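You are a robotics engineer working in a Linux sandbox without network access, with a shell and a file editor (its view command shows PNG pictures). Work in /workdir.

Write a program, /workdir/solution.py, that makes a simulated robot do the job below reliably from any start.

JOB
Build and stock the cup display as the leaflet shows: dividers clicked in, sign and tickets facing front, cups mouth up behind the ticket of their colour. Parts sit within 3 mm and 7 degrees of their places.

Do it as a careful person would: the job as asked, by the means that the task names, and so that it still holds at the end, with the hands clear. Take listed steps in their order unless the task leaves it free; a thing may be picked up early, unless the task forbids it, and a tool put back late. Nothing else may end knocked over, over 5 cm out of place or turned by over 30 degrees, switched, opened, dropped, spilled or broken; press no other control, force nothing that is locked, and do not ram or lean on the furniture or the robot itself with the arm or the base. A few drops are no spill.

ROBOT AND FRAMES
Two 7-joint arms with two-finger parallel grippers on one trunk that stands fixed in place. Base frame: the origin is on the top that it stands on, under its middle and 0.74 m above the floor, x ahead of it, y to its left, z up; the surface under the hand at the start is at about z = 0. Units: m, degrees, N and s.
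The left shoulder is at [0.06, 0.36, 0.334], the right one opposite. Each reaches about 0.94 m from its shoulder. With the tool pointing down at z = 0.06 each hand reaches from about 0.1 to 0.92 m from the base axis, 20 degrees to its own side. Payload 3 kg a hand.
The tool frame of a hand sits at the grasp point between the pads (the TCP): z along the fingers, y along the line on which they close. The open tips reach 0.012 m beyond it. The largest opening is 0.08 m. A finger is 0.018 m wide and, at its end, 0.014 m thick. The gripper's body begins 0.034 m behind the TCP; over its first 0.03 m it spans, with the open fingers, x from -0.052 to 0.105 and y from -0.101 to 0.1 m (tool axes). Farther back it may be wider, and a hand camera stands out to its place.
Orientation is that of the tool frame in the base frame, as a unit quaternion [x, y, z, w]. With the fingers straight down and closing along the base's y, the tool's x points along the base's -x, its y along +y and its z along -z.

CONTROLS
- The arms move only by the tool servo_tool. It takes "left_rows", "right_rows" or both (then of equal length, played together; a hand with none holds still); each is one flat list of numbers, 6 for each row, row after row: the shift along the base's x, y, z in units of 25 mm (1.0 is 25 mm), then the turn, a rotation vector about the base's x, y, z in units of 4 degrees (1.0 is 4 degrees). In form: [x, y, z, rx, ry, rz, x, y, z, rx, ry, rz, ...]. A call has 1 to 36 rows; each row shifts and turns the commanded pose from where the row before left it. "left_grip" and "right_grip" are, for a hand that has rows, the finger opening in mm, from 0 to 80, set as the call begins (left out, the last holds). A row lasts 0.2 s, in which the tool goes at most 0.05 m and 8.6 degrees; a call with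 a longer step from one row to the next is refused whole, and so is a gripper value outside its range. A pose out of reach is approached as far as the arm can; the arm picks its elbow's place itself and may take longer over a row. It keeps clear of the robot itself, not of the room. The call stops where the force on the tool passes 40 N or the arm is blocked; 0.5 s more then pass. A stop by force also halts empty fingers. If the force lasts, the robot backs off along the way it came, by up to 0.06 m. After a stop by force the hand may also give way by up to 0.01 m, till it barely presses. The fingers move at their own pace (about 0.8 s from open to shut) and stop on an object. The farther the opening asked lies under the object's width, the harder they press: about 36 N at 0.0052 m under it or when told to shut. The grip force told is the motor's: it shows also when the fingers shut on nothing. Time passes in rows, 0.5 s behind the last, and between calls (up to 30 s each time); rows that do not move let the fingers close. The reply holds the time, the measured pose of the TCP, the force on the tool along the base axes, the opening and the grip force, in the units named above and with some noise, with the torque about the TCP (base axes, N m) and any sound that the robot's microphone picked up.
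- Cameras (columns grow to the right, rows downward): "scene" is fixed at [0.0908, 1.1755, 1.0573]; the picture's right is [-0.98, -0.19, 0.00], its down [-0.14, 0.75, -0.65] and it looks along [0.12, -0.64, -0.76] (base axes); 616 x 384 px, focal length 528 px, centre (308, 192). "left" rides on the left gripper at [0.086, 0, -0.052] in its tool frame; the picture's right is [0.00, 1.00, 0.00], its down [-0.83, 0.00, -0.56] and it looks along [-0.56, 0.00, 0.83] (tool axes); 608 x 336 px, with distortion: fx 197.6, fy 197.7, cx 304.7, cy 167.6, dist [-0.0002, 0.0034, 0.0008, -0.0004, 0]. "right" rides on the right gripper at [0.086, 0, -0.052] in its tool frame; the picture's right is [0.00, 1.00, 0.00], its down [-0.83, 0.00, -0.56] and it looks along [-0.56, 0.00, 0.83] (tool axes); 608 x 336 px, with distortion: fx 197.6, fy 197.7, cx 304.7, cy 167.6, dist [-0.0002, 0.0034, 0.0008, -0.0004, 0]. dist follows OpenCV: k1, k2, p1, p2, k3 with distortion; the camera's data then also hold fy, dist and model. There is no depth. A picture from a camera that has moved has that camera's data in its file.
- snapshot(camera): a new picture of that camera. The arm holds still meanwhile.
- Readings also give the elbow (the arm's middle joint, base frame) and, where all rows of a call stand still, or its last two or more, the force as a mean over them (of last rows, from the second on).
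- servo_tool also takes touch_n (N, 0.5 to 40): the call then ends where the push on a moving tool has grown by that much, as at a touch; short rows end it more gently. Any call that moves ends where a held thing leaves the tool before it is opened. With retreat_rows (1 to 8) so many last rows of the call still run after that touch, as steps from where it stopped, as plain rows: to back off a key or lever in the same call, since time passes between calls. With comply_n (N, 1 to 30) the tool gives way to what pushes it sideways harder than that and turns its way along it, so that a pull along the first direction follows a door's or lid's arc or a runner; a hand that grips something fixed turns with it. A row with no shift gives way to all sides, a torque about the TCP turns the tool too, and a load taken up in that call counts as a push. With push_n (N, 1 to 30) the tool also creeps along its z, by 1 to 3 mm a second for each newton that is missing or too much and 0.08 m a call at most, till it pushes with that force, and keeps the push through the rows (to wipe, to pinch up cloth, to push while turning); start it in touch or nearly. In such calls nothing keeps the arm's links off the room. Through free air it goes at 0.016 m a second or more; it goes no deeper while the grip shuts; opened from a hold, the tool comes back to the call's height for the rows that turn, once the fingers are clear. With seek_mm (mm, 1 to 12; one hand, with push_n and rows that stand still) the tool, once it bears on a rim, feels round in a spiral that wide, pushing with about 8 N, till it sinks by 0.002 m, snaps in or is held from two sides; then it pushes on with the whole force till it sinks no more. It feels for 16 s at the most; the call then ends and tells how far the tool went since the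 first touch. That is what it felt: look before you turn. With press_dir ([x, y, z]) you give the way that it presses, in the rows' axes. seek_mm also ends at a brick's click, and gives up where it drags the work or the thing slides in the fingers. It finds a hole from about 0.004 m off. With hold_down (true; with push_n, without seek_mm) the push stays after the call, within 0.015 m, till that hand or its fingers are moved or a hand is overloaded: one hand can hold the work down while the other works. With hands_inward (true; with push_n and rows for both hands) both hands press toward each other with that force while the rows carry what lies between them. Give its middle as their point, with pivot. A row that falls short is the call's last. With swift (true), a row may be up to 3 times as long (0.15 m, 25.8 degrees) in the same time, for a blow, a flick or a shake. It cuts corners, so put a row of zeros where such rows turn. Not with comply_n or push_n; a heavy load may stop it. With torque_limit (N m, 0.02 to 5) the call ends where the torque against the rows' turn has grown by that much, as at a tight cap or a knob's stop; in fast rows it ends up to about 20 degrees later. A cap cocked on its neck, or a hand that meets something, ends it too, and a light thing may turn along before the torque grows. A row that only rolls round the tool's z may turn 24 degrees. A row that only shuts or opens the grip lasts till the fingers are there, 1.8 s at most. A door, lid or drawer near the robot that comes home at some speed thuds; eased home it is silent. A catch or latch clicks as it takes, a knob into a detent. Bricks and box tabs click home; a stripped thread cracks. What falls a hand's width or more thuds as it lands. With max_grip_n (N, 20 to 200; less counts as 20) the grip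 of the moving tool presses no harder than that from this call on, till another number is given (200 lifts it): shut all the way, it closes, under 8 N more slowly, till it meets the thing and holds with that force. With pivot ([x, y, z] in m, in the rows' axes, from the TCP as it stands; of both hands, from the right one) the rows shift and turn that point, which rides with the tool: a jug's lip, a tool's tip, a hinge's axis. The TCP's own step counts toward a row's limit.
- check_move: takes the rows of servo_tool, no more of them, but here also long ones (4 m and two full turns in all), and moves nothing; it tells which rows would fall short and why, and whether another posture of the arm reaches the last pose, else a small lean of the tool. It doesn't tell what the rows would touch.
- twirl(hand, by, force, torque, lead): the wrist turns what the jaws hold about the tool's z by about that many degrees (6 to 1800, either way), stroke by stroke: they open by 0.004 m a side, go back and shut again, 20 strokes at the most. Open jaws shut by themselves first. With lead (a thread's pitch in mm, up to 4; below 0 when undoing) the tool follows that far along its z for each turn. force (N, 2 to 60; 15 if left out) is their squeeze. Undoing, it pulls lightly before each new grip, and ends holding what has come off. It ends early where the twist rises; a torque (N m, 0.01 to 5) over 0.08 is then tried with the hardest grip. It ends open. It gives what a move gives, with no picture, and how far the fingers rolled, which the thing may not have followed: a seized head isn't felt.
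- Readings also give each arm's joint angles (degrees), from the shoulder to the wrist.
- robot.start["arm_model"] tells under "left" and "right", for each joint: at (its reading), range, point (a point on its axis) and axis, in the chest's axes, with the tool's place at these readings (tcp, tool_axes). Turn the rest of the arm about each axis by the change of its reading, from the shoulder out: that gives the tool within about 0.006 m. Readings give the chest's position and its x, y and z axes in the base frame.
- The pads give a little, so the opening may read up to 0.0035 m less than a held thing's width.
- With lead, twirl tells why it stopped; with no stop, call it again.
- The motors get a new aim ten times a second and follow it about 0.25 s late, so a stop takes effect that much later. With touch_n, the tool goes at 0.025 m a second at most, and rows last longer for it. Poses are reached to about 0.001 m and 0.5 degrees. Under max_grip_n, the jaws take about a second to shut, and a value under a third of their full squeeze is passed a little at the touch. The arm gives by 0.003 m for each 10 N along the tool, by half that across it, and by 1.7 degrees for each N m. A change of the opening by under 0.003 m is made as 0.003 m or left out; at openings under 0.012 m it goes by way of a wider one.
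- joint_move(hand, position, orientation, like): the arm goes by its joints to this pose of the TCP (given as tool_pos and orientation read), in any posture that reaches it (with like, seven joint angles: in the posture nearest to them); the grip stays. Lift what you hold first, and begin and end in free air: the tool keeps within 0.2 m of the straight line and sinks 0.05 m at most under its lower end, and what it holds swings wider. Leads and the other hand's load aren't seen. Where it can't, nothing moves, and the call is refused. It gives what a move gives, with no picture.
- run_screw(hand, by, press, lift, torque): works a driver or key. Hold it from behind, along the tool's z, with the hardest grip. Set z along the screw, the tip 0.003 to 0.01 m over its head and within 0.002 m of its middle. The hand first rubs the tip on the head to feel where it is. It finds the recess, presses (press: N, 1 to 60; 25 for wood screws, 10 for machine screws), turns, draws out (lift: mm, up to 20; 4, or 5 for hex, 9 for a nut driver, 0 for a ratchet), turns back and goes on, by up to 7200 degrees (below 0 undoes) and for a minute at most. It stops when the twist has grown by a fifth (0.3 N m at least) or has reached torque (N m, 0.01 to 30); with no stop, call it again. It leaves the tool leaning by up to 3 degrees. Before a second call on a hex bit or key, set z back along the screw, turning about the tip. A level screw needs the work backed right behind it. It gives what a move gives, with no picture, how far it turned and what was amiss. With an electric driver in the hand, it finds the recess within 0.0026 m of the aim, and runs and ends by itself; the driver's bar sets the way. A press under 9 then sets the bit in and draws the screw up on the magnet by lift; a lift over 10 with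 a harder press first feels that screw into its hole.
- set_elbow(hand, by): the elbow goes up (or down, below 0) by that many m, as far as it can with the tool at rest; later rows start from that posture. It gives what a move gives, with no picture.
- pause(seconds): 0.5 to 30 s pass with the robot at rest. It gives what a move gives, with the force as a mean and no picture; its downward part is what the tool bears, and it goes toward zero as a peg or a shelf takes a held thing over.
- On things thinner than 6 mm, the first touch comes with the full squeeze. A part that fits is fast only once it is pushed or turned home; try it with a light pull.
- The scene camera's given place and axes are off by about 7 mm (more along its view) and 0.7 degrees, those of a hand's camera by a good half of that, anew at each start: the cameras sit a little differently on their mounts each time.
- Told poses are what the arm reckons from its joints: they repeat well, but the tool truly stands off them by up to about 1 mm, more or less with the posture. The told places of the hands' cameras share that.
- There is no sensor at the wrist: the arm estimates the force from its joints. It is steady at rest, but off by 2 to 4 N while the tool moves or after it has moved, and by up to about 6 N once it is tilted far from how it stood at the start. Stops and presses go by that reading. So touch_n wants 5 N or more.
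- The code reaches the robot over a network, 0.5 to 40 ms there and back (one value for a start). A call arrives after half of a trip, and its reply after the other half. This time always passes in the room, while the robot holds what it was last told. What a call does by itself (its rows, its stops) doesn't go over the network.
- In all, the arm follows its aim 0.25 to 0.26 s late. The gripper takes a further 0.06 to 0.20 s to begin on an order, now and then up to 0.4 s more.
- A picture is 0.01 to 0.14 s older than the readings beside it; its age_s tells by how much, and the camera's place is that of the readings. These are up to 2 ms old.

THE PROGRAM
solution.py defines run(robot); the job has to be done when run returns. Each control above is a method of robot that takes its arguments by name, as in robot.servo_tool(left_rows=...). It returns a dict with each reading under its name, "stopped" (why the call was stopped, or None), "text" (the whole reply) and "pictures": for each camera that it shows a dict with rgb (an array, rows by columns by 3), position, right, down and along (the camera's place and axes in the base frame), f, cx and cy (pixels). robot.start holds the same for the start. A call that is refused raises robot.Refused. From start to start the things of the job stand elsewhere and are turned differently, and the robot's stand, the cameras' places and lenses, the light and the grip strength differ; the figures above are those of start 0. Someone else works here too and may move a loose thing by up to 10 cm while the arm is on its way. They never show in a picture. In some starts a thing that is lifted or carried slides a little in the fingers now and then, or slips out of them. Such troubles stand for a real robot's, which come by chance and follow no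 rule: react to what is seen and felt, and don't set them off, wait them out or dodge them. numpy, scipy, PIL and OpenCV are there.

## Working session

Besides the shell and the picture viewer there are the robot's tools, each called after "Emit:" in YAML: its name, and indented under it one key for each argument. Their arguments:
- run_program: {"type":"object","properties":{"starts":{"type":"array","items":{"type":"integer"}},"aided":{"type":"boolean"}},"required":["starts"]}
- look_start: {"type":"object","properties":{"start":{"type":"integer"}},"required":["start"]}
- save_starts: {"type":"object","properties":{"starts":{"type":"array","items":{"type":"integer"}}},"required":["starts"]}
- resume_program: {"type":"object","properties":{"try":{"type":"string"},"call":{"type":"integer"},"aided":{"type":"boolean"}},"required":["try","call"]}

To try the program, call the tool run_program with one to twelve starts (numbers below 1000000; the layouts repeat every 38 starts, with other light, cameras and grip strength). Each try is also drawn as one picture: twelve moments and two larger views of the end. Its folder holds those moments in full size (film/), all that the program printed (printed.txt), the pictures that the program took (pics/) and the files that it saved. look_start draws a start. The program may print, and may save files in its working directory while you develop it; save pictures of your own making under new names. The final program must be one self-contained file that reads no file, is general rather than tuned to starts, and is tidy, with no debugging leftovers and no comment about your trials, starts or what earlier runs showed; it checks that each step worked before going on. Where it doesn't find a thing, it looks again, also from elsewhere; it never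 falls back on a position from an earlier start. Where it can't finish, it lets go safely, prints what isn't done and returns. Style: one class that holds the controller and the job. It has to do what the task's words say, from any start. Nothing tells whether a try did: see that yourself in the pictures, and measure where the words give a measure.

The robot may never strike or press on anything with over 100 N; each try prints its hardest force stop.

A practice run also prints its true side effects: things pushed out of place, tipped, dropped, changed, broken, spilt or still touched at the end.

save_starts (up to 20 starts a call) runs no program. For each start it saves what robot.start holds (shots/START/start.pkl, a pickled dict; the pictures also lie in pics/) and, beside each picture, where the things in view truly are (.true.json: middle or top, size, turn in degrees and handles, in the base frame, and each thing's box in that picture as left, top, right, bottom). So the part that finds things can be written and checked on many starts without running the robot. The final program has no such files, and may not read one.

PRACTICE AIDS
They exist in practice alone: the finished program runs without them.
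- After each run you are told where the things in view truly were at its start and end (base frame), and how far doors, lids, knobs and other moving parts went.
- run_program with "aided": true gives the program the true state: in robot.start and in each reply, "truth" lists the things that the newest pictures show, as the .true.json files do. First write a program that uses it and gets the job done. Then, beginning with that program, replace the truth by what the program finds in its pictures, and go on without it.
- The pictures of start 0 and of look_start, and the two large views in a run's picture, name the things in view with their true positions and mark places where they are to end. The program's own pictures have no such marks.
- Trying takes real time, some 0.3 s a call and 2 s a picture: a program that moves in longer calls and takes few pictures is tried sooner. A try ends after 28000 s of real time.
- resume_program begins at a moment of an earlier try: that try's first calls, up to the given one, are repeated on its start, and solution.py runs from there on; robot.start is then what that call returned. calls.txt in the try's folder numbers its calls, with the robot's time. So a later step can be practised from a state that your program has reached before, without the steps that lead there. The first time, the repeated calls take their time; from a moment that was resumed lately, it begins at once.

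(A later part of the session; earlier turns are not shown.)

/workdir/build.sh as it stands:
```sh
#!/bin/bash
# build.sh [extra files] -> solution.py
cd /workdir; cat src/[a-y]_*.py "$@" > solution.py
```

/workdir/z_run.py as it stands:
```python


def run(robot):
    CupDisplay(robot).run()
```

```bash
cd /workdir && cat src/d_sight.py
```

```text
# ---------------------------------------------------------------- pictures

def view_of(hand, picture, tool, mount, opening, riding):
    """A hand camera's picture in logarithms, with a mask of what the spheres riding on the tool leave free."""
    image = np.log(cv2.GaussianBlur(np.asarray(picture["rgb"], np.float32), (0, 0), 0.7) + 10)
    view = SimpleNamespace(hand=hand, tool=tool, pose=tool @ mount, image=image, opening=opening,
                           dist=picture.get("dist", np.zeros(5)),
                           focal=np.array([picture["f"], picture.get("fy", picture["f"])]),
                           centre=np.array([picture["cx"], picture["cy"]]))
    view.free = np.pad(np.ones(np.array(image.shape[:2]) - 6, np.uint8), 3)
    centres = apply(inverse(mount), riding[:, :3])
    for (column, row), depth, radius in zip(pixels_of(view, centres), centres[:, 2], riding[:, 3]):
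        if depth > 0.03 and column > -500:
            cv2.circle(view.free, (round(column), round(row)), round(view.focal[0] * (radius + 4 * MM) / depth), 0, -1)
    return view


def pixels_of(view, points):
    """Where points in the camera's own frame show in its picture; far outside it if they do not."""
    x, y, z = np.moveaxis(points, -1, 0)
    x, y = x / np.maximum(z, 1e-3), y / np.maximum(z, 1e-3)
    k1, k2, p1, p2, k3 = view.dist
    square = x * x + y * y
    radial = 1 + square * (k1 + square * (k2 + square * k3))
    bent = np.stack([x * radial + 2 * p1 * x * y + p2 * (square + 2 * x * x),
                     y * radial + 2 * p2 * x * y + p1 * (square + 2 * y * y)], -1)
    return np.where(((z > 0.01) & (square < 4))[..., None], view.centre + view.focal * bent, -1000)


def project(view, points):
    return pixels_of(view, apply(inverse(view.pose), points))


def sampled(image, pixels):
    grid = np.asarray(pixels, np.float32)
    values = cv2.remap(image, grid.reshape(len(grid), -1, 2), None, cv2.INTER_LINEAR)
    return values.reshape(grid.shape[:-1] + image.shape[2:])


# ---------------------------------------------------------------- how things look

# Mixtures of the logarithms of red, green and blue, in units of a contrast that is just plain to see.
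LIGHT = np.array([0.5, 0.4, 0.1]) / 0.04
WARM = np.array([1.0, 0.0, -1.0]) / 0.06
PAPER = np.array([0.3, 1.0, -0.3]) / 0.05
CLEAR = np.array([-1.0, 0.7, 0.3]) / 0.01
TINTS = {"red": np.array([10.0, -10.0, 0.0]), "yellow": np.array([3.0, 7.0, -10.0]), "green": np.array([-20.0, 20.0, 0.0])}
# The logarithms of red and of blue over green.
HUES = {"red": (1.1, -0.05), "yellow": (0.3, -1.15), "green": (-0.7, -0.4), None: (0.0, 0.0), "wood": (0.4, -0.5)}
# The parts of a row that describes one sample of an edge.
POINT, TANGENT, TOWARD, FACING, ALSO_FACING, TINT = (slice(first, first + 3) for first in range(0, 18, 3))


def edge(start, end, toward, tint, facing=UP, also_facing=None):
    """Samples of a line (mm) across which `tint` rises in the direction `toward`, to a camera on the side `facing`."""
    start, end = np.array(start, float), np.array(end, float)
    count = max(int(min(norm(end - start) / 2, 1.6 * norm(end - start) ** 0.5)), 1)
    points = start + (np.arange(count)[:, None] + 0.5) / count * (end - start)
    rest = np.r_[unit(end - start), toward, facing, facing if also_facing is None else also_facing, tint]
    return np.c_[points * MM, np.tile(rest, (count, 1))]


def outline(corners, tint):
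    """Samples round a flat face within which `tint` is higher."""
    normal = unit(cross(corners[1] - corners[0], corners[2] - corners[1]))
    return np.vstack([edge(start, end, cross(normal, unit(end - start)), tint, normal)
                      for start, end in zip(corners, np.roll(corners, -1, 0))])


def rectangle(x, y, z, half_x, half_y):
    return np.array([(x + a * half_x, y + b * half_y, z) for a, b in ((-1, -1), (1, -1), (1, 1), (-1, 1))], float)


def circle(radius, z):
    angles = np.linspace(0, 2 * np.pi, 48, endpoint=False)
    return np.c_[radius * np.cos(angles), radius * np.sin(angles), np.full(len(angles), z)]


def silhouette(profile, half, tint, above=-np.inf):
    """Samples of the edges of a plate with a convex (x, z) profile, each to be seen where just one of its faces is."""
    starts = np.insert(np.array(profile, float), 1, 0, 1)
    ends, lines = np.roll(starts, -1, 0), []
    normals = unit(cross(Y, ends - starts))
    for (start, end, normal, before), side in itertools.product(zip(starts, ends, normals, np.roll(normals, 1, 0)), (1, -1)):
        lines.append(edge(start - half * Y, start + half * Y, -normal - before, tint, side * normal, -side * before))
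        lines += [edge(start + half * face, end + half * face, -normal - face, tint, side * normal, -side * face)
                  for face in (Y, -Y)]
    lines = np.vstack(lines)
    return lines[lines[:, 2] > above * MM]


def ridge(start, end, z):
    """Samples along both sides of the bright top face of a thin upright plate."""
    return np.vstack([edge((start, 2.2 * side, z), (end, 2.2 * side, z), -side * Y, LIGHT) for side in (1, -1)])


def pad_edges(opening):
    """The edges of the dark finger pads, in the tool frame."""
    inner = opening / 2 / MM
    return np.vstack([line for side in (1, -1) for line in (
        edge((9, side * (inner + 9.05), -4), (9, side * (inner + 9.05), 8), side * Y, LIGHT / 4, X),
        edge((9, side * (inner + 1), 9.6), (9, side * (inner + 8), 9.6), UP, LIGHT / 4, X))])


def moved(edges, pose):
    turned = edges[:, 3:15].reshape(-1, 3) @ pose[:3, :3].T
    return np.c_[apply(pose, edges[:, POINT]), turned.reshape(-1, 12), edges[:, TINT]]


DIVIDER_PROFILE = [(-70, -23), (70, -23), (70, 7), (68.8, 13.1), (65.3, 18.3), (60.1, 21.8), (54, 23),
                   (-62, 23), (-67.5, 20.5), (-70, 15)]


def cup_wall(tint):
    """Samples of a cup's coloured wall: its flanks, from wherever it is seen, and its border with the white rim."""
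    before, after = (apply(turn("z", angle), (1, 0, -0.14)) for angle in (-7.5, 7.5))
    facet = [edge((21.3, 0, -20), (27.1, 0, 23), -X, tint, side * before, -side * after) for side in (1, -1)]
    facet.append(edge((27.3, -2.9, 25.3), (27.3, 2.9, 25.3), -UP, tint, (1, 0, -0.3)))
    return np.vstack([moved(np.vstack(facet), turn("z", angle)) for angle in range(0, 360, 15)])


def guise_of(item):
    """The name under which `looks` knows a thing as it is now."""
    if not upright(item):
        return " ".join(filter(None, ("lying", item.colour, item.kind)))
    return f"{item.colour} ticket" if item.kind == "ticket" else item.kind


def lying_guises(name):
    return {"sign": [], "cup": [f"lying {colour} cup" for colour in LANES]}.get(name, [f"lying {name}"])


def block(half, bottom, top):
    return [(-half, bottom), (half, bottom), (half, top), (-half, top)]


@functools.cache
def looks(guise):
    """How a thing rests on the table, the level edges by which it is sought and those by which it is measured."""
    def known(rest, sought, edges=None, yaws=(0, 180), variants=(np.eye(4), turn("z", 180)), merit=0.6):
        return SimpleNamespace(rest=rest, sought=moved(sought, rest), edges=sought if edges is None else edges,
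                               yaws=np.arange(*yaws, 0.2 / np.abs(sought[:, :2]).max()), variants=variants, merit=merit)

    if guise == "tray":
        slots = [rectangle(SLOT_ROW[card] / MM, lane / MM, 18.3, 2.3, 25.8)
                 for card in ("stop", "ticket") for lane in LANES.values()]
        slots.append(rectangle(SLOT_ROW["sign"] / MM, 0, 18.3, 2, 110.2))
        return known(np.eye(4), np.vstack([outline(slot, -LIGHT / 2) for slot in slots]), yaws=(-60, 60), variants=[np.eye(4)])
    if guise == "leaflet":
        corners = np.array([(-212, -30, 10), (-212, 0, 6), (212, 0, 6), (212, -30, 10)])
        foot = np.vstack([edge(start, end, cross(unit(end - start), UP), PAPER) for start, end in zip(corners, corners[1:])])
        return known(np.eye(4), foot, yaws=(60, 120), variants=[np.eye(4)], merit=0.5)
    if guise == "cup":
        rim = np.vstack([outline(circle(29.6, 29.5), LIGHT), outline(circle(25.7, 29.5), -LIGHT)])
        return known(shift(z=0.03), rim, yaws=(0, 1), variants=[np.eye(4)], merit=0.5)
    if guise == "lying divider":
        face = np.array([(x, 6 if z < 0 else 2, z) for x, z in DIVIDER_PROFILE[::-1]])
        grooves = [edge((-68, 6 * side, -16), (68, 6 * side, -16), -UP, LIGHT, side * Y) for side in (1, -1)]
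        foot = silhouette(block(70, -23, -16), 6, LIGHT)
        edges = np.vstack([*grooves, silhouette(DIVIDER_PROFILE, 2, LIGHT, -15), foot[foot[:, 2] < -16.5 * MM]])
        return known(shift(z=4 * MM) @ turn("x", 96), np.vstack([outline(face, LIGHT), grooves[0]]), edges, (0, 360))
    if guise == "divider":
        blade, top = silhouette(DIVIDER_PROFILE, 2, 3 * WARM, -15), ridge(-62, 56, 23)
        foot = silhouette(block(70, -23, -16), 6, 3 * WARM)
        return known(shift(z=0.023), top, np.vstack([top, blade[np.abs(blade[:, 3]) < 1], foot[foot[:, 4] != 0]]))
    if guise == "sign":
        band = outline(np.array([(110, 2, 2), (-110, 2, 2), (-110, 2, 75), (110, 2, 75)]), TINTS["red"])
        top = outline(rectangle(0, 0, 75, 110, 2.2), LIGHT)
        return known(shift(z=0.08), top, np.vstack([top, band]))
    if guise == "rack":
        return known(np.eye(4), outline(rectangle(0, 0, 12, 104, 42), WARM / 2), silhouette(block(104, 0, 18), 42, WARM), merit=0.5)
    colour, _, kind = guise.removeprefix("lying ").rpartition(" ")
    if kind == "cup":
        lines = [edge((0, 21.3 * side, -20), (0, 27.1 * side, 23), -side * Y, TINTS[colour]) for side in (1, -1)]
        lines.append(edge((-25, -18, 25), (-25, 18, 25), -UP, TINTS[colour]))
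        quarters = [inverse(CUP_ON_ITS_SIDE) @ turn("z", angle) @ CUP_ON_ITS_SIDE for angle in (0, 90, 180, 270)]
        return known(CUP_ON_ITS_SIDE, np.vstack(lines), cup_wall(TINTS[colour]), (0, 360), quarters)
    length, thickness, height = SIZE[kind] / MM / 2
    profile = block(length, -height, height)
    if not guise.startswith("lying"):
        return known(shift(z=height * MM), silhouette(profile, thickness, TINTS.get(colour, -2 * WARM), 14 - height))
    tint = TINTS.get(colour, CLEAR)
    return known(shift(z=thickness * MM) @ turn("x", 90), outline(np.array([(x, thickness, z) for x, z in profile[::-1]]), tint),
                 silhouette(profile, thickness, tint), variants=[np.eye(4)])


# ---------------------------------------------------------------- finding and fitting

def slopes(views, grid, height, tint):
    """The views' mean direction in which a tint rises on a level plane, as complex numbers no longer than one."""
    total, weights = np.zeros(grid[0].shape), 1e-3
    for view in views:
        points = apply(inverse(view.pose), np.dstack([*grid, np.full_like(grid[0], height)])).astype(np.float32)
        pixels = pixels_of(view, points)
        level = sampled(view.image @ np.float32(tint), pixels)
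        slope = (cv2.Sobel(level, -1, 0, 1) + 1j * cv2.Sobel(level, -1, 1, 0)) / 8
        weight = sampled(view.free, pixels) * (view.pose[2, 3] - height) ** 2 / dot(points, points) ** 2 / 10
        total, weights = total + weight * slope / np.hypot(np.abs(slope), 1), weights + weight
    return total / np.maximum(weights, 0.5)


def candidates(views, edges, low, high, yaws, count):
    """The likeliest planar poses of some level edges between two corners, each with its score."""
    cell = 2 * MM
    rim = int(np.abs(edges[:, :2]).max() * 1.2 / cell) + 2
    shape = [fft.next_fast_len(int((b - a) / cell) + 2 * rim + 1) for a, b in zip(low, high)]
    grid = np.array(low, np.float32)[:, None, None] + (np.indices(shape, np.float32) - rim) * cell
    edges = edges[np.abs(edges[:, 5]) < 0.2]
    layers, layer_of = np.unique(np.c_[np.round(edges[:, 2] / cell) * cell, np.abs(edges[:, TINT])], axis=0, return_inverse=True)
    layers = [edges[layer_of.ravel() == index] for index in range(len(layers))]
    spectra = [fft.fft2(slopes(views, grid, layer[:, 2].mean(), layer[0, TINT]).astype(np.complex64)) for layer in layers]
    best, best_yaw = np.zeros(shape), np.zeros(shape)
    for yaw in yaws:
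        product = 0
        for layer, spectrum in zip(layers, spectra):
            turned, stamp = moved(layer, turn("z", yaw)), np.zeros(shape, np.complex64)
            rising = unit(turned[:, 6:8]) @ (1, 1j) * np.sign(layer[:, TINT] @ layer[0, TINT])
            np.add.at(stamp, tuple(np.round(turned[:, :2] / cell).astype(int).T), rising)
            product = product + spectrum * fft.fft2(stamp).conj()
        score = fft.ifft2(product).real / len(edges)
        best_yaw[score > best], best = yaw, np.maximum(best, score)
    inside = (grid[0] >= low[0]) & (grid[0] <= high[0]) & (grid[1] >= low[1]) & (grid[1] <= high[1])
    peaks = np.argwhere(inside & (best > 0) & (best == ndimage.maximum_filter(best * inside, 9)))
    peaks = sorted(map(tuple, peaks), key=lambda peak: -best[peak])[:count]
    return [(best[peak], planar(grid[0][peak], grid[1][peak], best_yaw[peak])) for peak in peaks]


def match(view, edges, pose, reach, masked=True):
    """The edge samples in sight and, for each, the pixel within `reach` metres at which the picture shows it."""
    placed = moved(edges, pose)
    sight = view.pose[:3, 3] - placed[:, POINT]
    pixels = project(view, placed[:, POINT])
    ahead = project(view, placed[:, POINT] + 1e-4 * placed[:, TANGENT]) - pixels
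    inward = project(view, placed[:, POINT] + 1e-4 * placed[:, TOWARD]) - pixels
    seen = np.minimum(dot(placed[:, FACING], sight), dot(placed[:, ALSO_FACING], sight)) > 0
    seen &= (sampled(view.free | (not masked), pixels) > 0) & (norm(ahead) > 3e-5 * view.focal[0] / norm(sight))
    if not seen.any():
        return None
    pixels, ahead, edges, sight = pixels[seen], unit(ahead[seen]), edges[seen], sight[seen]
    normals = ahead[:, ::-1] * (1, -1)
    normals *= np.sign(dot(normals, inward[seen]))[:, None]
    spread = np.clip(reach * view.focal[0] / norm(sight), 1.2, 12)[:, None]
    steps = np.arange(-np.ceil(spread.max()) - 1.5, np.ceil(spread.max()) + 1.6, 0.5)
    lines = pixels[:, None] + steps[:, None] * normals[:, None]
    profile = dot(sum(sampled(view.image, lines + aside * ahead[:, None]) for aside in (-1.2, 0, 1.2)) / 3, edges[:, None, TINT])
    slope, steps = (profile[:, 3:] - profile[:, :-3]) / 1.5, (steps[3:] + steps[:-3]) / 2
    before, peak, after, steps = slope[:, :-2], slope[:, 1:-1], slope[:, 2:], steps[1:-1]
    merit = np.where((peak >= before) & (peak > after) & (np.abs(steps) <= spread + 0.3),
                     np.sqrt(np.maximum(peak, 0)) * np.exp(-(steps / spread) ** 2 / 2), 0)
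    best = np.arange(len(merit)), merit.argmax(1)
    offset = steps[best[1]] + 0.25 * (before - after)[best] / np.minimum((before + after - 2 * peak)[best], -1e-6)
    strength = np.where(merit[best] > 0, np.maximum(peak[best], 0), 0)
    offset = np.where(strength > 0, offset, 0)
    return SimpleNamespace(view=view, points=edges[:, POINT], pixels=pixels + offset[:, None] * normals, normals=normals,
                           weight=strength ** 2 / (strength ** 2 + 0.5), offset=offset, seen=seen)


def misfit(found, pose):
    """How far (pixels) the matched samples lie off, and how that changes as the thing or the camera is nudged."""
    view = found.view
    relative = inverse(view.pose) @ pose
    points = apply(relative, found.points)
    pull = np.c_[found.normals, -dot(found.normals, points[:, :2]) / points[:, 2]] * view.focal[0] / points[:, 2:]
    own = pull @ relative[:3, :3]
    return (dot(found.pixels - pixels_of(view, points), found.normals),
            np.c_[own, cross(found.points, own)], -np.c_[pull, cross(points, pull)])


def robust_step(rows, errors, weights, stiffness, start, noise):
    """The change that best removes the errors, heedless of outliers, against springs that are stretched by `start`."""
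    change = np.zeros(rows.shape[1])
    for scale in (4, 2, 1, 1, 1):
        trust = weights / (1 + ((errors - rows @ change) / (scale * noise)) ** 2) ** 2
        change = np.linalg.solve(rows.T * trust @ rows + np.diag(stiffness), rows.T * trust @ errors - stiffness * start)
    return change


def sliding(pose):
    """The nudges with which a thing slides and turns on a level top."""
    x, y, z = pose[:3, :3]
    return np.array([np.r_[x, 0, 0, 0], np.r_[y, 0, 0, 0], np.r_[0, 0, 0, z * 10]]).T


TUMBLING = np.diag([1, 1, 1, 25, 25, 25])


def freedom_of(guise, pose):
    """The nudges that a thing at rest allows: an upright cup need not turn, and the sign may lean in its holder."""
    if guise == "cup":
        return sliding(pose)[:, :2]
    return np.c_[sliding(pose), (0, 0, 0, 8, 0, 0)] if guise == "sign" else sliding(pose)


def fitted(views, edges, pose, freedom=None, reaches=(3, 2, 1.5), leeway=5 * MM):
    """The pose near the given one at which the edges fit the views best."""
    freedom = sliding(pose) if freedom is None else freedom
    total = np.zeros(freedom.shape[1])
    for reach in reaches:
        matches = [found for view in views if (found := match(view, edges, pose, reach * MM))]
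        if matches:
            errors, rows, _ = (np.concatenate(part) for part in zip(*(misfit(found, pose) for found in matches)))
            weights = np.concatenate([found.weight for found in matches])
            change = robust_step(rows @ freedom, errors, weights, np.full(len(total), leeway ** -2), total, 0.8)
            pose, total = nudged(pose, freedom @ change), total + change
    return pose


def support(views, edges, pose):
    """The share of the edges in sight that the views bear out, and how much evidence that is. Near views count most."""
    nearness = np.array([norm(view.pose[:3, 3] - pose[:3, 3]) ** -4 for view in views])
    shown = in_sight = 0.0
    for near, view in zip(nearness / nearness.sum(), views):
        if found := match(view, edges, pose, 1.5 * MM):
            shown += near * (found.weight * (np.abs(found.offset) < 1.3)).sum()
            in_sight += near * len(found.weight)
    return shown / max(in_sight, 1e-9), shown


def align_by_pads(views):
    """Corrects one camera's views roughly, by the finger pads, which stay put in the mean of its pictures."""
    mean, edges = copy.copy(views[0]), pad_edges(views[0].opening)
    mean.image, mean.free, mean.pose = sum(view.image for view in views) / len(views), mean.free | 1, CAMERA
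    fits = [fitted([mean], edges, frame(CAMERA[:3, :3] @ offset * MM), np.eye(6)[:, :3], (4, 3, 1.5))
            for offset in itertools.product((0, -5, 5), (0, -5, 5), (0, -7, 7, -14, 14))]
    tool = max(fits, key=lambda fit: support([mean], edges, fit)[0])
    for view in views:
        view.pose = view.tool @ inverse(tool) @ CAMERA


def calibrated(views, tray):
    """How each camera sits on its hand, from the pads and the tray together, and the tray's pose."""
    mounts = {hand: next((inverse(view.tool) @ view.pose for view in views if view.hand == hand), CAMERA)
              for hand in HANDS}
    stiffness, total = np.r_[np.full(3, 0.05), np.tile(np.repeat((6 * MM, 0.006), 3), 2)] ** -2, np.zeros(15)
    for reach in (5, 4, 3, 2, 2, 1.5):
        blocks = [np.zeros((0, 17))]
        for view in views:
            targets = [(match(view, pad_edges(view.opening), view.tool, 1.5 * MM, masked=False), view.tool,
                        4 / sum(other.hand == view.hand for other in views), 0)]
            if norm(view.pose[:2, 3] - tray[:2, 3]) < 0.3:
                targets.append((match(view, looks("tray").edges, tray, reach * MM), tray, 0.1, 1))
            for found, pose, weight, free in targets:
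                if found:
                    errors, own, camera = misfit(found, pose)
                    blocks.append(np.c_[errors, weight * found.weight, free * own @ sliding(pose),
                                        camera * (view.hand == "left"), camera * (view.hand == "right")])
        table = np.vstack(blocks)
        change = robust_step(table[:, 2:], table[:, 0], table[:, 1], stiffness, total, 0.5 * reach)
        total, tray = total + change, nudged(tray, sliding(tray) @ change[:3])
        mounts = {hand: nudged(mounts[hand], part) for hand, part in zip(HANDS, change[3:].reshape(2, 6))}
        for view in views:
            view.pose = view.tool @ mounts[view.hand]
    return mounts, tray


def best_fit(views, edges, guesses, freedom, reaches):
    """Of the fits that begin at some guesses, the one for which there is most evidence."""
    fits = []
    for guess in guesses:
        pose = fitted(views, edges, guess, freedom, reaches)
        share, evidence = support(views, edges, pose)
        fits.append(SimpleNamespace(pose=pose, share=share, evidence=evidence))
    return max(fits, key=lambda fit: fit.evidence)


def guesses_near(guise, pose):
    """A divider's ends are sought from several places. A sign may lean either way, with one end on the rim of its slot."""
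    if guise == "sign":
        foot = shift(z=SIZE["sign"][2] / 2)
        return [pose @ pitched("sign", side, 0, 0, SLOT_DEPTH, pitch) @ inverse(foot) @ turn("x", lean) @ foot
                for side, pitch in ((1, 0), (1, 3.4), (-1, 3.4)) for lean in (0, 2, -2, 4.5, -4.5)]
    return [pose @ shift(x=along * MM) for along in ((0, -7, 7) if guise.endswith("divider") else (0,))]


def measured(views, guise, pose, reaches=(3, 2, 1.5)):
    """The pose near the given one that fits a thing best, with its support."""
    return best_fit(views, looks(guise).edges, guesses_near(guise, pose), freedom_of(guise, pose), reaches)


def sightings(views, guise, low, high, count, ground=0.0, merit=None):
    """The fits, best first, of the things of one guise that the views show between two corners of a level top."""
    model, found, up = looks(guise), [], shift(z=ground)
    merit = merit or model.merit
    for score, pose in candidates(views, moved(model.sought, up), low, high, model.yaws, count):
        if score > merit - 0.25:
            fit = max((measured(views, guise, up @ pose @ model.rest @ variant, (4, 3, 2, 1.5)) for variant in model.variants),
                      key=lambda fit: fit.evidence)
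            fit.merit = (score + fit.share) / 2
            found.append(fit)
    return sorted((fit for fit in found if fit.merit > merit), key=lambda fit: -fit.merit)


def fallen_sightings(views, name, spot, radius):
    """The fits, best first, of a part that has come to rest near a spot, on the table or the tray, level or askew."""
    def askew(guise, guesses):
        fit = best_fit(views, looks(guise).edges, guesses, TUMBLING, (6, 4, 3, 2, 1.5))
        return SimpleNamespace(guise=guise, pose=fit.pose, merit=fit.share - 0.06)

    kind, found = name.split()[-1], []
    guises = [(name, "xy")] + [(guise, "y" if kind == "cup" else "xz") for guise in lying_guises(name)]
    for (guise, axes), ground in itertools.product(guises, (0, SEAT, SEAT + SLOT_DEPTH)):
        tilts = [turn(axis, sign * angle) for angle in USUAL_TILTS[kind] for axis in axes for sign in (1, -1)]
        for level in sightings(views, guise, spot - radius, spot + radius, 5, ground, 0.3):
            found.append(SimpleNamespace(guise=guise, pose=level.pose, merit=level.share))
            found += [askew(guise, [level.pose @ tilt]) for tilt in (np.eye(4), *tilts)]
    for _ in range(2):
        found += [askew(fit.guise, guesses_near(fit.guise, fit.pose)) for fit in sorted(found, key=lambda fit: -fit.merit)[:4]]
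    return sorted(found, key=lambda fit: -fit.merit)


def hues_at(views, points, normals):
    """The logarithms of red and of blue over green, against the table's grey, wherever the views show the points."""
    found = [np.zeros((0, 2))]
    for view in views:
        pixels = project(view, points)
        seen = (dot(unit(view.pose[:3, 3] - points), normals) > 0.25) & (sampled(view.free, pixels) > 0)
        colours = sampled(view.image, pixels)[seen] - np.median(view.image[::8, ::8], (0, 1))
        found.append(colours[:, ::2] - colours[:, 1:2])
    return np.vstack(found)


def colour_of(views, pose):
    """The colour that a cup's wall mostly shows, if any."""
    points = np.vstack([circle(27, 20), circle(25.5, 10)]) * MM
    hues = hues_at(views, apply(pose, points), (unit(points * (1, 1, 0)) - 0.14 * UP) @ pose[:3, :3].T)
    nearest = norm(hues[:, None] - np.array(list(HUES.values()))).argmin(1)
    votes = np.bincount(nearest, minlength=len(HUES))[:len(LANES)]
    return list(HUES)[votes.argmax()] if votes.max() > 0.25 * len(hues) else None


def label_out(views, pose):
    """Of the poses in which a ticket has the same outline, the one that puts its white label where the views show it."""
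    label = np.array([(x, 2.5, z) for x in range(-20, 2, 3) for z in (-3, 1, 5, 9)]) * MM

    def whiteness(pose):
        return np.sign(0.45 - norm(hues_at(views, apply(pose, label), pose[:3, 1]))).sum()

    return max((pose @ flip for flip in FLIPS if (pose @ flip)[2, 2] > -0.7), key=lambda pose: whiteness(pose) + pose[2, 2])


def nose_found(views, pose):
    """Of the two ways round in which a fallen divider may lie, the one whose rounded corners the views show."""
    edges = looks("lying divider").edges
    corners = edges[(np.abs(edges[:, 3]) > 0.2) & (np.abs(edges[:, 5]) > 0.2)]
    return max((pose, pose @ turn("z", 180)), key=lambda pose: support(views, corners, pose)[0])


def columns_over(views, low, high):
    """The x, y and height of what looks brown or red from wherever it is seen, between two corners of the table."""
    axes = [np.arange(a, b, 0.02) for a, b in zip(low, high)] + [np.arange(0.01, 0.2, 0.015)]
    points = np.stack(np.meshgrid(*axes, indexing="ij"), -1).reshape(-1, len(axes[2]), 3)
    hits, misses = 0, 0
    for view in views:
        warmth = view.image[..., 0] - view.image[..., 1]
        warm = cv2.dilate(np.uint8(warmth - np.median(warmth) > 0.2), np.ones((13, 13), np.uint8))
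        pixels = project(view, points)
        seen = sampled(view.free, pixels) * (norm(points - view.pose[:3, 3]) < 0.5)
        hits, misses = hits + seen * sampled(warm, pixels), misses + seen * sampled(1 - warm, pixels)
    filled = (hits > 1) & (misses == 0)
    return np.c_[points[:, 0, :2], (filled * points[..., 2]).max(1)][filled[:, 0]]


def looking_at(x, y, azimuth=0, lean=12, distance=0.38):
    """The tool pose from which the hand's camera looks down at a spot on the table."""
    return planar(x, y, azimuth) @ turn("y", -lean) @ shift(z=distance) @ turn("y", 34) @ DOWN @ frame(-CAMERA[:3, 3])
```

```bash
cd /workdir && cat src/g_handle.py
```

```text
    # ------------------------------------------------------------ choosing a grasp

    def approach(self, hand, item, stages, clearance):
        """The posture above the last of some low tool poses, each with its opening, from which the hand reaches all."""
        key = (hand, id(item), *((np.round(tool, 4) + 0.0).tobytes() for tool, _ in stages), stages[0][1])
            if id(item) not in self.known:
                self.known[id(item)] = np.array(self.solids(without=[item]))
            self.known[key] = self.search_approach(hand, stages, self.known[id(item)], LIFT[item.kind], clearance)

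    def search_approach(self, hand, stages, solids, lift, clearance):
        gap = FAR
        for tool, opening in stages:
            spheres = hand_spheres(opening)
            centres = np.array([apply(shift(z=up) @ tool, spheres[:, :3]) for up in (0, 0.008, 0.02)])
            gap = min(gap, solid_gaps(centres, spheres[:, 3], solids).min() - clearance)
            if gap < 0 or solid_gaps(centres, spheres[:, 3], ROBOT_SOLIDS).min() < self.berth:
                return None
        poses = [tool for tool, _ in stages]
        poses += [shift(z=share * lift) @ poses[-1] for share in (0.5, 1)]
        found = self.posture_for(hand, poses, BODY_SPHERES, solids, -0.01, RAISED)
        if found:
            found.cost += np.exp(-gap / (2 * MM))
            found.cost += 2 * sum(hand == other and np.abs(pose - poses[-1]).max() < 0.05 for other, pose in self.shunned)
        return found

    def way_to_take(self, hand, item, hold):
        clearance = min(1 * MM, (hold.opening - hold.width) / 2 - 1.5 * MM) if upright(item) else 1.5 * MM
        if item.kind == "cup":
            clearance = -0.5 * MM
        return self.approach(hand, item, [(item.pose @ hold.pose, hold.opening)], clearance)

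    def way_to_leave(self, hand, item, hold, place):
        """The cheapest way to leave the part at the place: its end pose, its leading side and the posture above."""
        ways, opening = [], hold.release if place.slotted or item.kind == "cup" else hold.width + 16 * MM
        if not upright(place):
            opening = hold.opening
        for end, side in itertools.product(alike(item.kind, place.pose), hold.sides if place.slotted else (0,)):
            stages = [(shift(z=hold.drop * abs(side)) @ end @ hold.pose, opening)]
            if side:
                entries = [pitched(item.kind, side, along, 0, sink, ENTRY_PITCH[item.kind])
                           for along, sink in ((0, 4 * MM), (RIM_TOUCH[item.kind], 2.5 * MM))]
                stages += [(end @ entry @ hold.pose, hold.width) for entry in entries]
            if side and item.kind == "divider":
                stages.insert(0, (fingertip_on(end, hold), 0))
            way = self.approach(hand, item, stages, -0.5 * MM if hold.drop else 0.5 * MM)
            if way:
                ways.append(SimpleNamespace(hand=hand, hold=hold, end=end, side=side, opening=opening, **vars(way)))
        return min(ways, key=lambda way: way.cost, default=None)

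    def plan_transfer(self, item, place, bound=np.inf):
        """The cheapest way in which one hand takes an upright part and leaves it at the place."""
        best = None
        for hold, hand in itertools.product(grasps_from_above(item.kind) if upright(item) else (), HANDS):
            if hold.cost + 1.0 > bound:
                break
            leave = self.way_to_leave(hand, item, hold, place)
            take = leave and hold.cost + leave.cost < bound and self.way_to_take(hand, item, hold)
            cost = take and hold.cost + take.cost + leave.cost + 4 * max(detour(hand, [take.joints, leave.joints]) - 0.08, 0)
            if take and cost < bound:
                bound = cost
                best = SimpleNamespace(item=item, place=place, hand=hand, hold=hold, joints=take.joints,
                                       meeting=None, leave=leave, cost=bound)
        return best

    def plan_meeting(self, giver, item, first, second, picked):
        """Where in the air, and in which postures, one hand can pass a part to the other from the posture `picked`."""
        taker, solids = OTHER[giver], self.solids(without=[item]) + [LOW_THINGS]
        back, best = shift(z=-BACK_OFF), None
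        loaded = np.vstack([hand_spheres(first.opening), held_spheres(item.kind, first, inverse(first.pose))])
        spheres = hand_spheres(second.opening)
        for pose in meeting_poses(giver, first, second, item.pose[1, 3]):
            centres = np.array([apply(pose @ second.pose @ aside, spheres[:, :3]) for aside in (np.eye(4), *sidesteps(first, second))])
            if solid_gaps(centres, spheres[:, 3], solids).min() < TRAVEL_MARGIN:
                continue
            give = self.posture_for(giver, [pose @ first.pose @ back, pose @ first.pose], loaded, solids, TRAVEL_MARGIN, RAISED)
            take = give and self.posture_for(taker, [pose @ second.pose, pose @ second.pose @ back],
                                             WRIST_SPHERE, solids, TRAVEL_MARGIN, give.joints)
            if take and give.cost + take.cost < 3:
                cost = give.cost + take.cost + 10 * detour(giver, [picked, give.joints]) + 5 * pose[2, 3]
                if not best or cost < best.cost:
                    best = SimpleNamespace(give=give.joints, take=take.joints, cost=cost)
            if best and best.cost < 3.5:
                break
        return best

    def plan_handover(self, item, place, bound=np.inf):
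        """A way in which one hand picks up a fallen part and the other takes it over by its top."""
        if upright(item):
            return None
        holds = grasps_when_tipped(item) if item.kind == "cup" else grasps_when_fallen(item)
        takes = [(hand, hold, self.way_to_take(hand, item, hold)) for hold, hand in itertools.product(holds, HANDS)]
        takes = sorted((take for take in takes if take[2]), key=lambda take: take[1].cost + take[2].cost)
        for hand, first, take in takes:
            cost = first.cost + take.cost
            for second in grasps_in_the_air(item.kind) if cost < bound else ():
                leave = hands_apart(first, second) and self.way_to_leave(OTHER[hand], item, second, place)
                meeting = leave and self.plan_meeting(hand, item, first, second, take.joints)
                if meeting:
                    return SimpleNamespace(item=item, place=place, hand=hand, hold=first, joints=take.joints,
                                           meeting=meeting, leave=leave, cost=cost)
        return None

    def resting_spots(self, item):
        """Clear spots in and around the tray on which a part can stand for a while."""
        spots = [(x, y, 0) for x, y in ((0.15, -0.08), (0.15, 0), (0.15, 0.08), (0, -0.18), (0, 0.18), (0.08, 0.2), (0, 0.25))]
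        spots += [(x, y, SEAT) for y in LANES.values() for x in (-0.03, 0.03)]
        others = self.solids(without=[item])[1:]
        for (x, y, z), yaw in itertools.product(spots, (0, 90, 180, 270)):
            pose = self.tray.pose @ planar(x, y, yaw, z + SIZE[item.kind][2] / 2)
            spheres = part_spheres(item.kind, shift(z=0.02) @ pose)
            if solid_gaps(spheres[:, :3], spheres[:, 3], others).min() > 10 * MM:
                yield SimpleNamespace(pose=pose, slotted=False)

    def plan_regrasp(self, item, place, bound=np.inf):
        """A way to stand a part on a spot from which it can be taken anew and brought to its place."""
        best, pose = None, item.pose
        for spot in self.resting_spots(item):
            item.pose = spot.pose
            second = self.plan_transfer(item, place, bound - 1.0)
            item.pose = pose
            first = second and (self.plan_transfer if upright(item) else self.plan_handover)(item, spot, bound - second.cost)
            if first:
                best, bound = first, first.cost + second.cost - 0.3
                best.cost += second.cost
        return best

    def ways_to_take(self, item):
        for hold, hand in itertools.product(grasps_from_above(item.kind), HANDS):
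            way = self.way_to_take(hand, item, hold)
            if way and way.cost < 3:
                yield SimpleNamespace(item=item, hand=hand, hold=hold, joints=way.joints)

    def move_stand(self, stand, pose):
        """Notes that a rack or holder now stands elsewhere, with the parts in it."""
        for item in self.things:
            if item.stand is stand:
                item.pose = pose @ inverse(stand.pose) @ item.pose
        stand.pose, self.known = pose, {}

    def plan_drag(self, rack):
        """If a card is out of reach, a way to draw the rack a little by another, so that all are within reach."""
        cards = [item for item in self.things if item.stand is rack]
        self.known, here = {}, rack.pose
        reachable = [card for card in cards if next(self.ways_to_take(card), None)]
        if len(reachable) in (0, len(cards)):
            return None
        handles = [way for card in reachable for way in itertools.islice(self.ways_to_take(card), 4)]
        others, plan = self.solids(without=[rack, *cards])[1:], None
        for distance, angle in itertools.product((0.025, 0.04), (0, 40, -40, 75, -75, 110)):
            step = apply(turn("z", angle), (distance, 0, 0)) + rack.home[:3, 3] - here[:3, 3]
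            spheres = part_spheres("rack", frame(step) @ here)
            if not plan and solid_gaps(spheres[:, :3], spheres[:, 3], others).min() > 3 * MM:
                self.move_stand(rack, frame(step) @ here)
                if all(next(self.ways_to_take(card), None) for card in cards):
                    plan = next((way for way in handles if self.way_to_take(way.hand, way.item, way.hold)), None)
                if plan:
                    plan.step = step
                self.move_stand(rack, here)
        return plan

    def plan_sweep(self, item):
        """A way to slide a fallen flat part under the fingertips onto the open table, away from what it leans on."""
        if upright(item) or item.kind not in REST_HEIGHT:
            return None
        others, points = self.solids(without=[item])[1:], part_spheres(item.kind, item.pose)[:, :3]
        downhill = -np.clip(item.pose[2, :3] / (0.15, 1, 0.4), -1, 1) * SIZE[item.kind] * (0.2, 0, 0.3)
        x, y, z = apply(item.pose, downhill)

        def gaps(step):
            return solid_gaps(points + np.linspace(0 * step, step, 33)[:, None], 0.0, others).min(1)

        def room(step):
            return solid_gaps((points + step) * (1, 1, 0), 0.0, [*others, *ROBOT_SOLIDS]).min()

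        steps = [apply(turn("z", angle), (distance, 0, 0))
                 for distance in (0.05, 0.08, 0.12, 0.16, 0.2) for angle in range(0, 360, 30)]
        steps = [step for step in steps if gaps(step).min() > min(gaps(step)[0], 2 * MM) - 1 * MM and room(step) > 0.012]
        for step in sorted(steps, key=lambda step: norm(step) - 4 * gaps(0.02 * unit(step))[-1] - 10 * room(step)
                           + 0.3 * norm(step + (x, y, 0) - WITHIN_REACH)):
            tools = [planar(x, y, yaw, z + 14 * MM) @ DOWN for yaw in range(0, 360, 45)]
            ways = [SimpleNamespace(item=item, hand=hand, hold=None, tool=tool, step=step, **vars(way))
                    for tool, hand in itertools.product(tools, HANDS)
                    if (way := self.approach(hand, item, [(frame(share * step) @ tool, 0) for share in (1, 0.5, 0)], 0))]
            if ways:
                return min(ways, key=lambda way: way.cost)
        return None

    def vacant(self, place, item):
        """Whether no other loose part lies on the place."""
        others = [row for other in self.things if other.kind in KIT and not other.place and other is not item
                  for row in solids_of(other)]
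        spheres = part_spheres(item.kind, place.pose)
        return solid_gaps(spheres[:, :3], spheres[:, 3], [WALLS[0], *others]).min() > 0

    def open_places(self, kind):
        return [place for place in self.places if place.kind == kind and not place.item]

    def plan_placing(self, kind, loose):
        """The plan for bringing one of some parts to a place. The middle lane's card should not go in last, for want of room."""
        places = self.open_places(kind)
        if kind in ("stop", "ticket"):
            first = [place for place in places if place.lane == 0 or len(places) != 2]
        else:
            first = places[:1]
        later = [place for place in places if not any(place is other for other in first)]
        for places, (planner, good_enough) in itertools.product(
                (first, later), ((self.plan_transfer, 2), (self.plan_handover, 2), (self.plan_regrasp, 6))):
            best = None
            if planner == self.plan_regrasp:
                middle = np.mean([item.pose[:3, 3] for item in loose] or [np.zeros(3)], 0)
                loose = sorted(loose, key=lambda item: norm(item.pose[:3, 3] - middle))
            for place, item in itertools.product(places, loose):
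                if item.colour == place.colour and self.vacant(place, item) and not (best and best.cost < good_enough):
                    best = planner(item, place, best.cost if best else np.inf) or best
            if best:
                return best
        return None

    def plans(self, kind):
        """Plans for the next part of a kind, best first. A divider on the tray is seen to before it gets hemmed in."""
        self.known = {}
        loose = [item for item in self.things if item.kind == kind and not item.place]
        for items in ([item for item in loose if kind == "divider" and not self.unclaimed(item.pose, ["tray"])], loose):
            yield from (self.plan_sweep(item) for item in items if abs(item.pose[2, 2]) > 0.3 or self.fumbled)
            yield self.plan_placing(kind, items)
            yield from map(self.plan_sweep, items)
```

```bash
cd /workdir && ./build.sh z_run.py && python -c "import solution" && rm -rf tmp/src_070 && cp -r src tmp/src_070 && cp solution.py tmp/final_070.py
```

```text
(no output)
```

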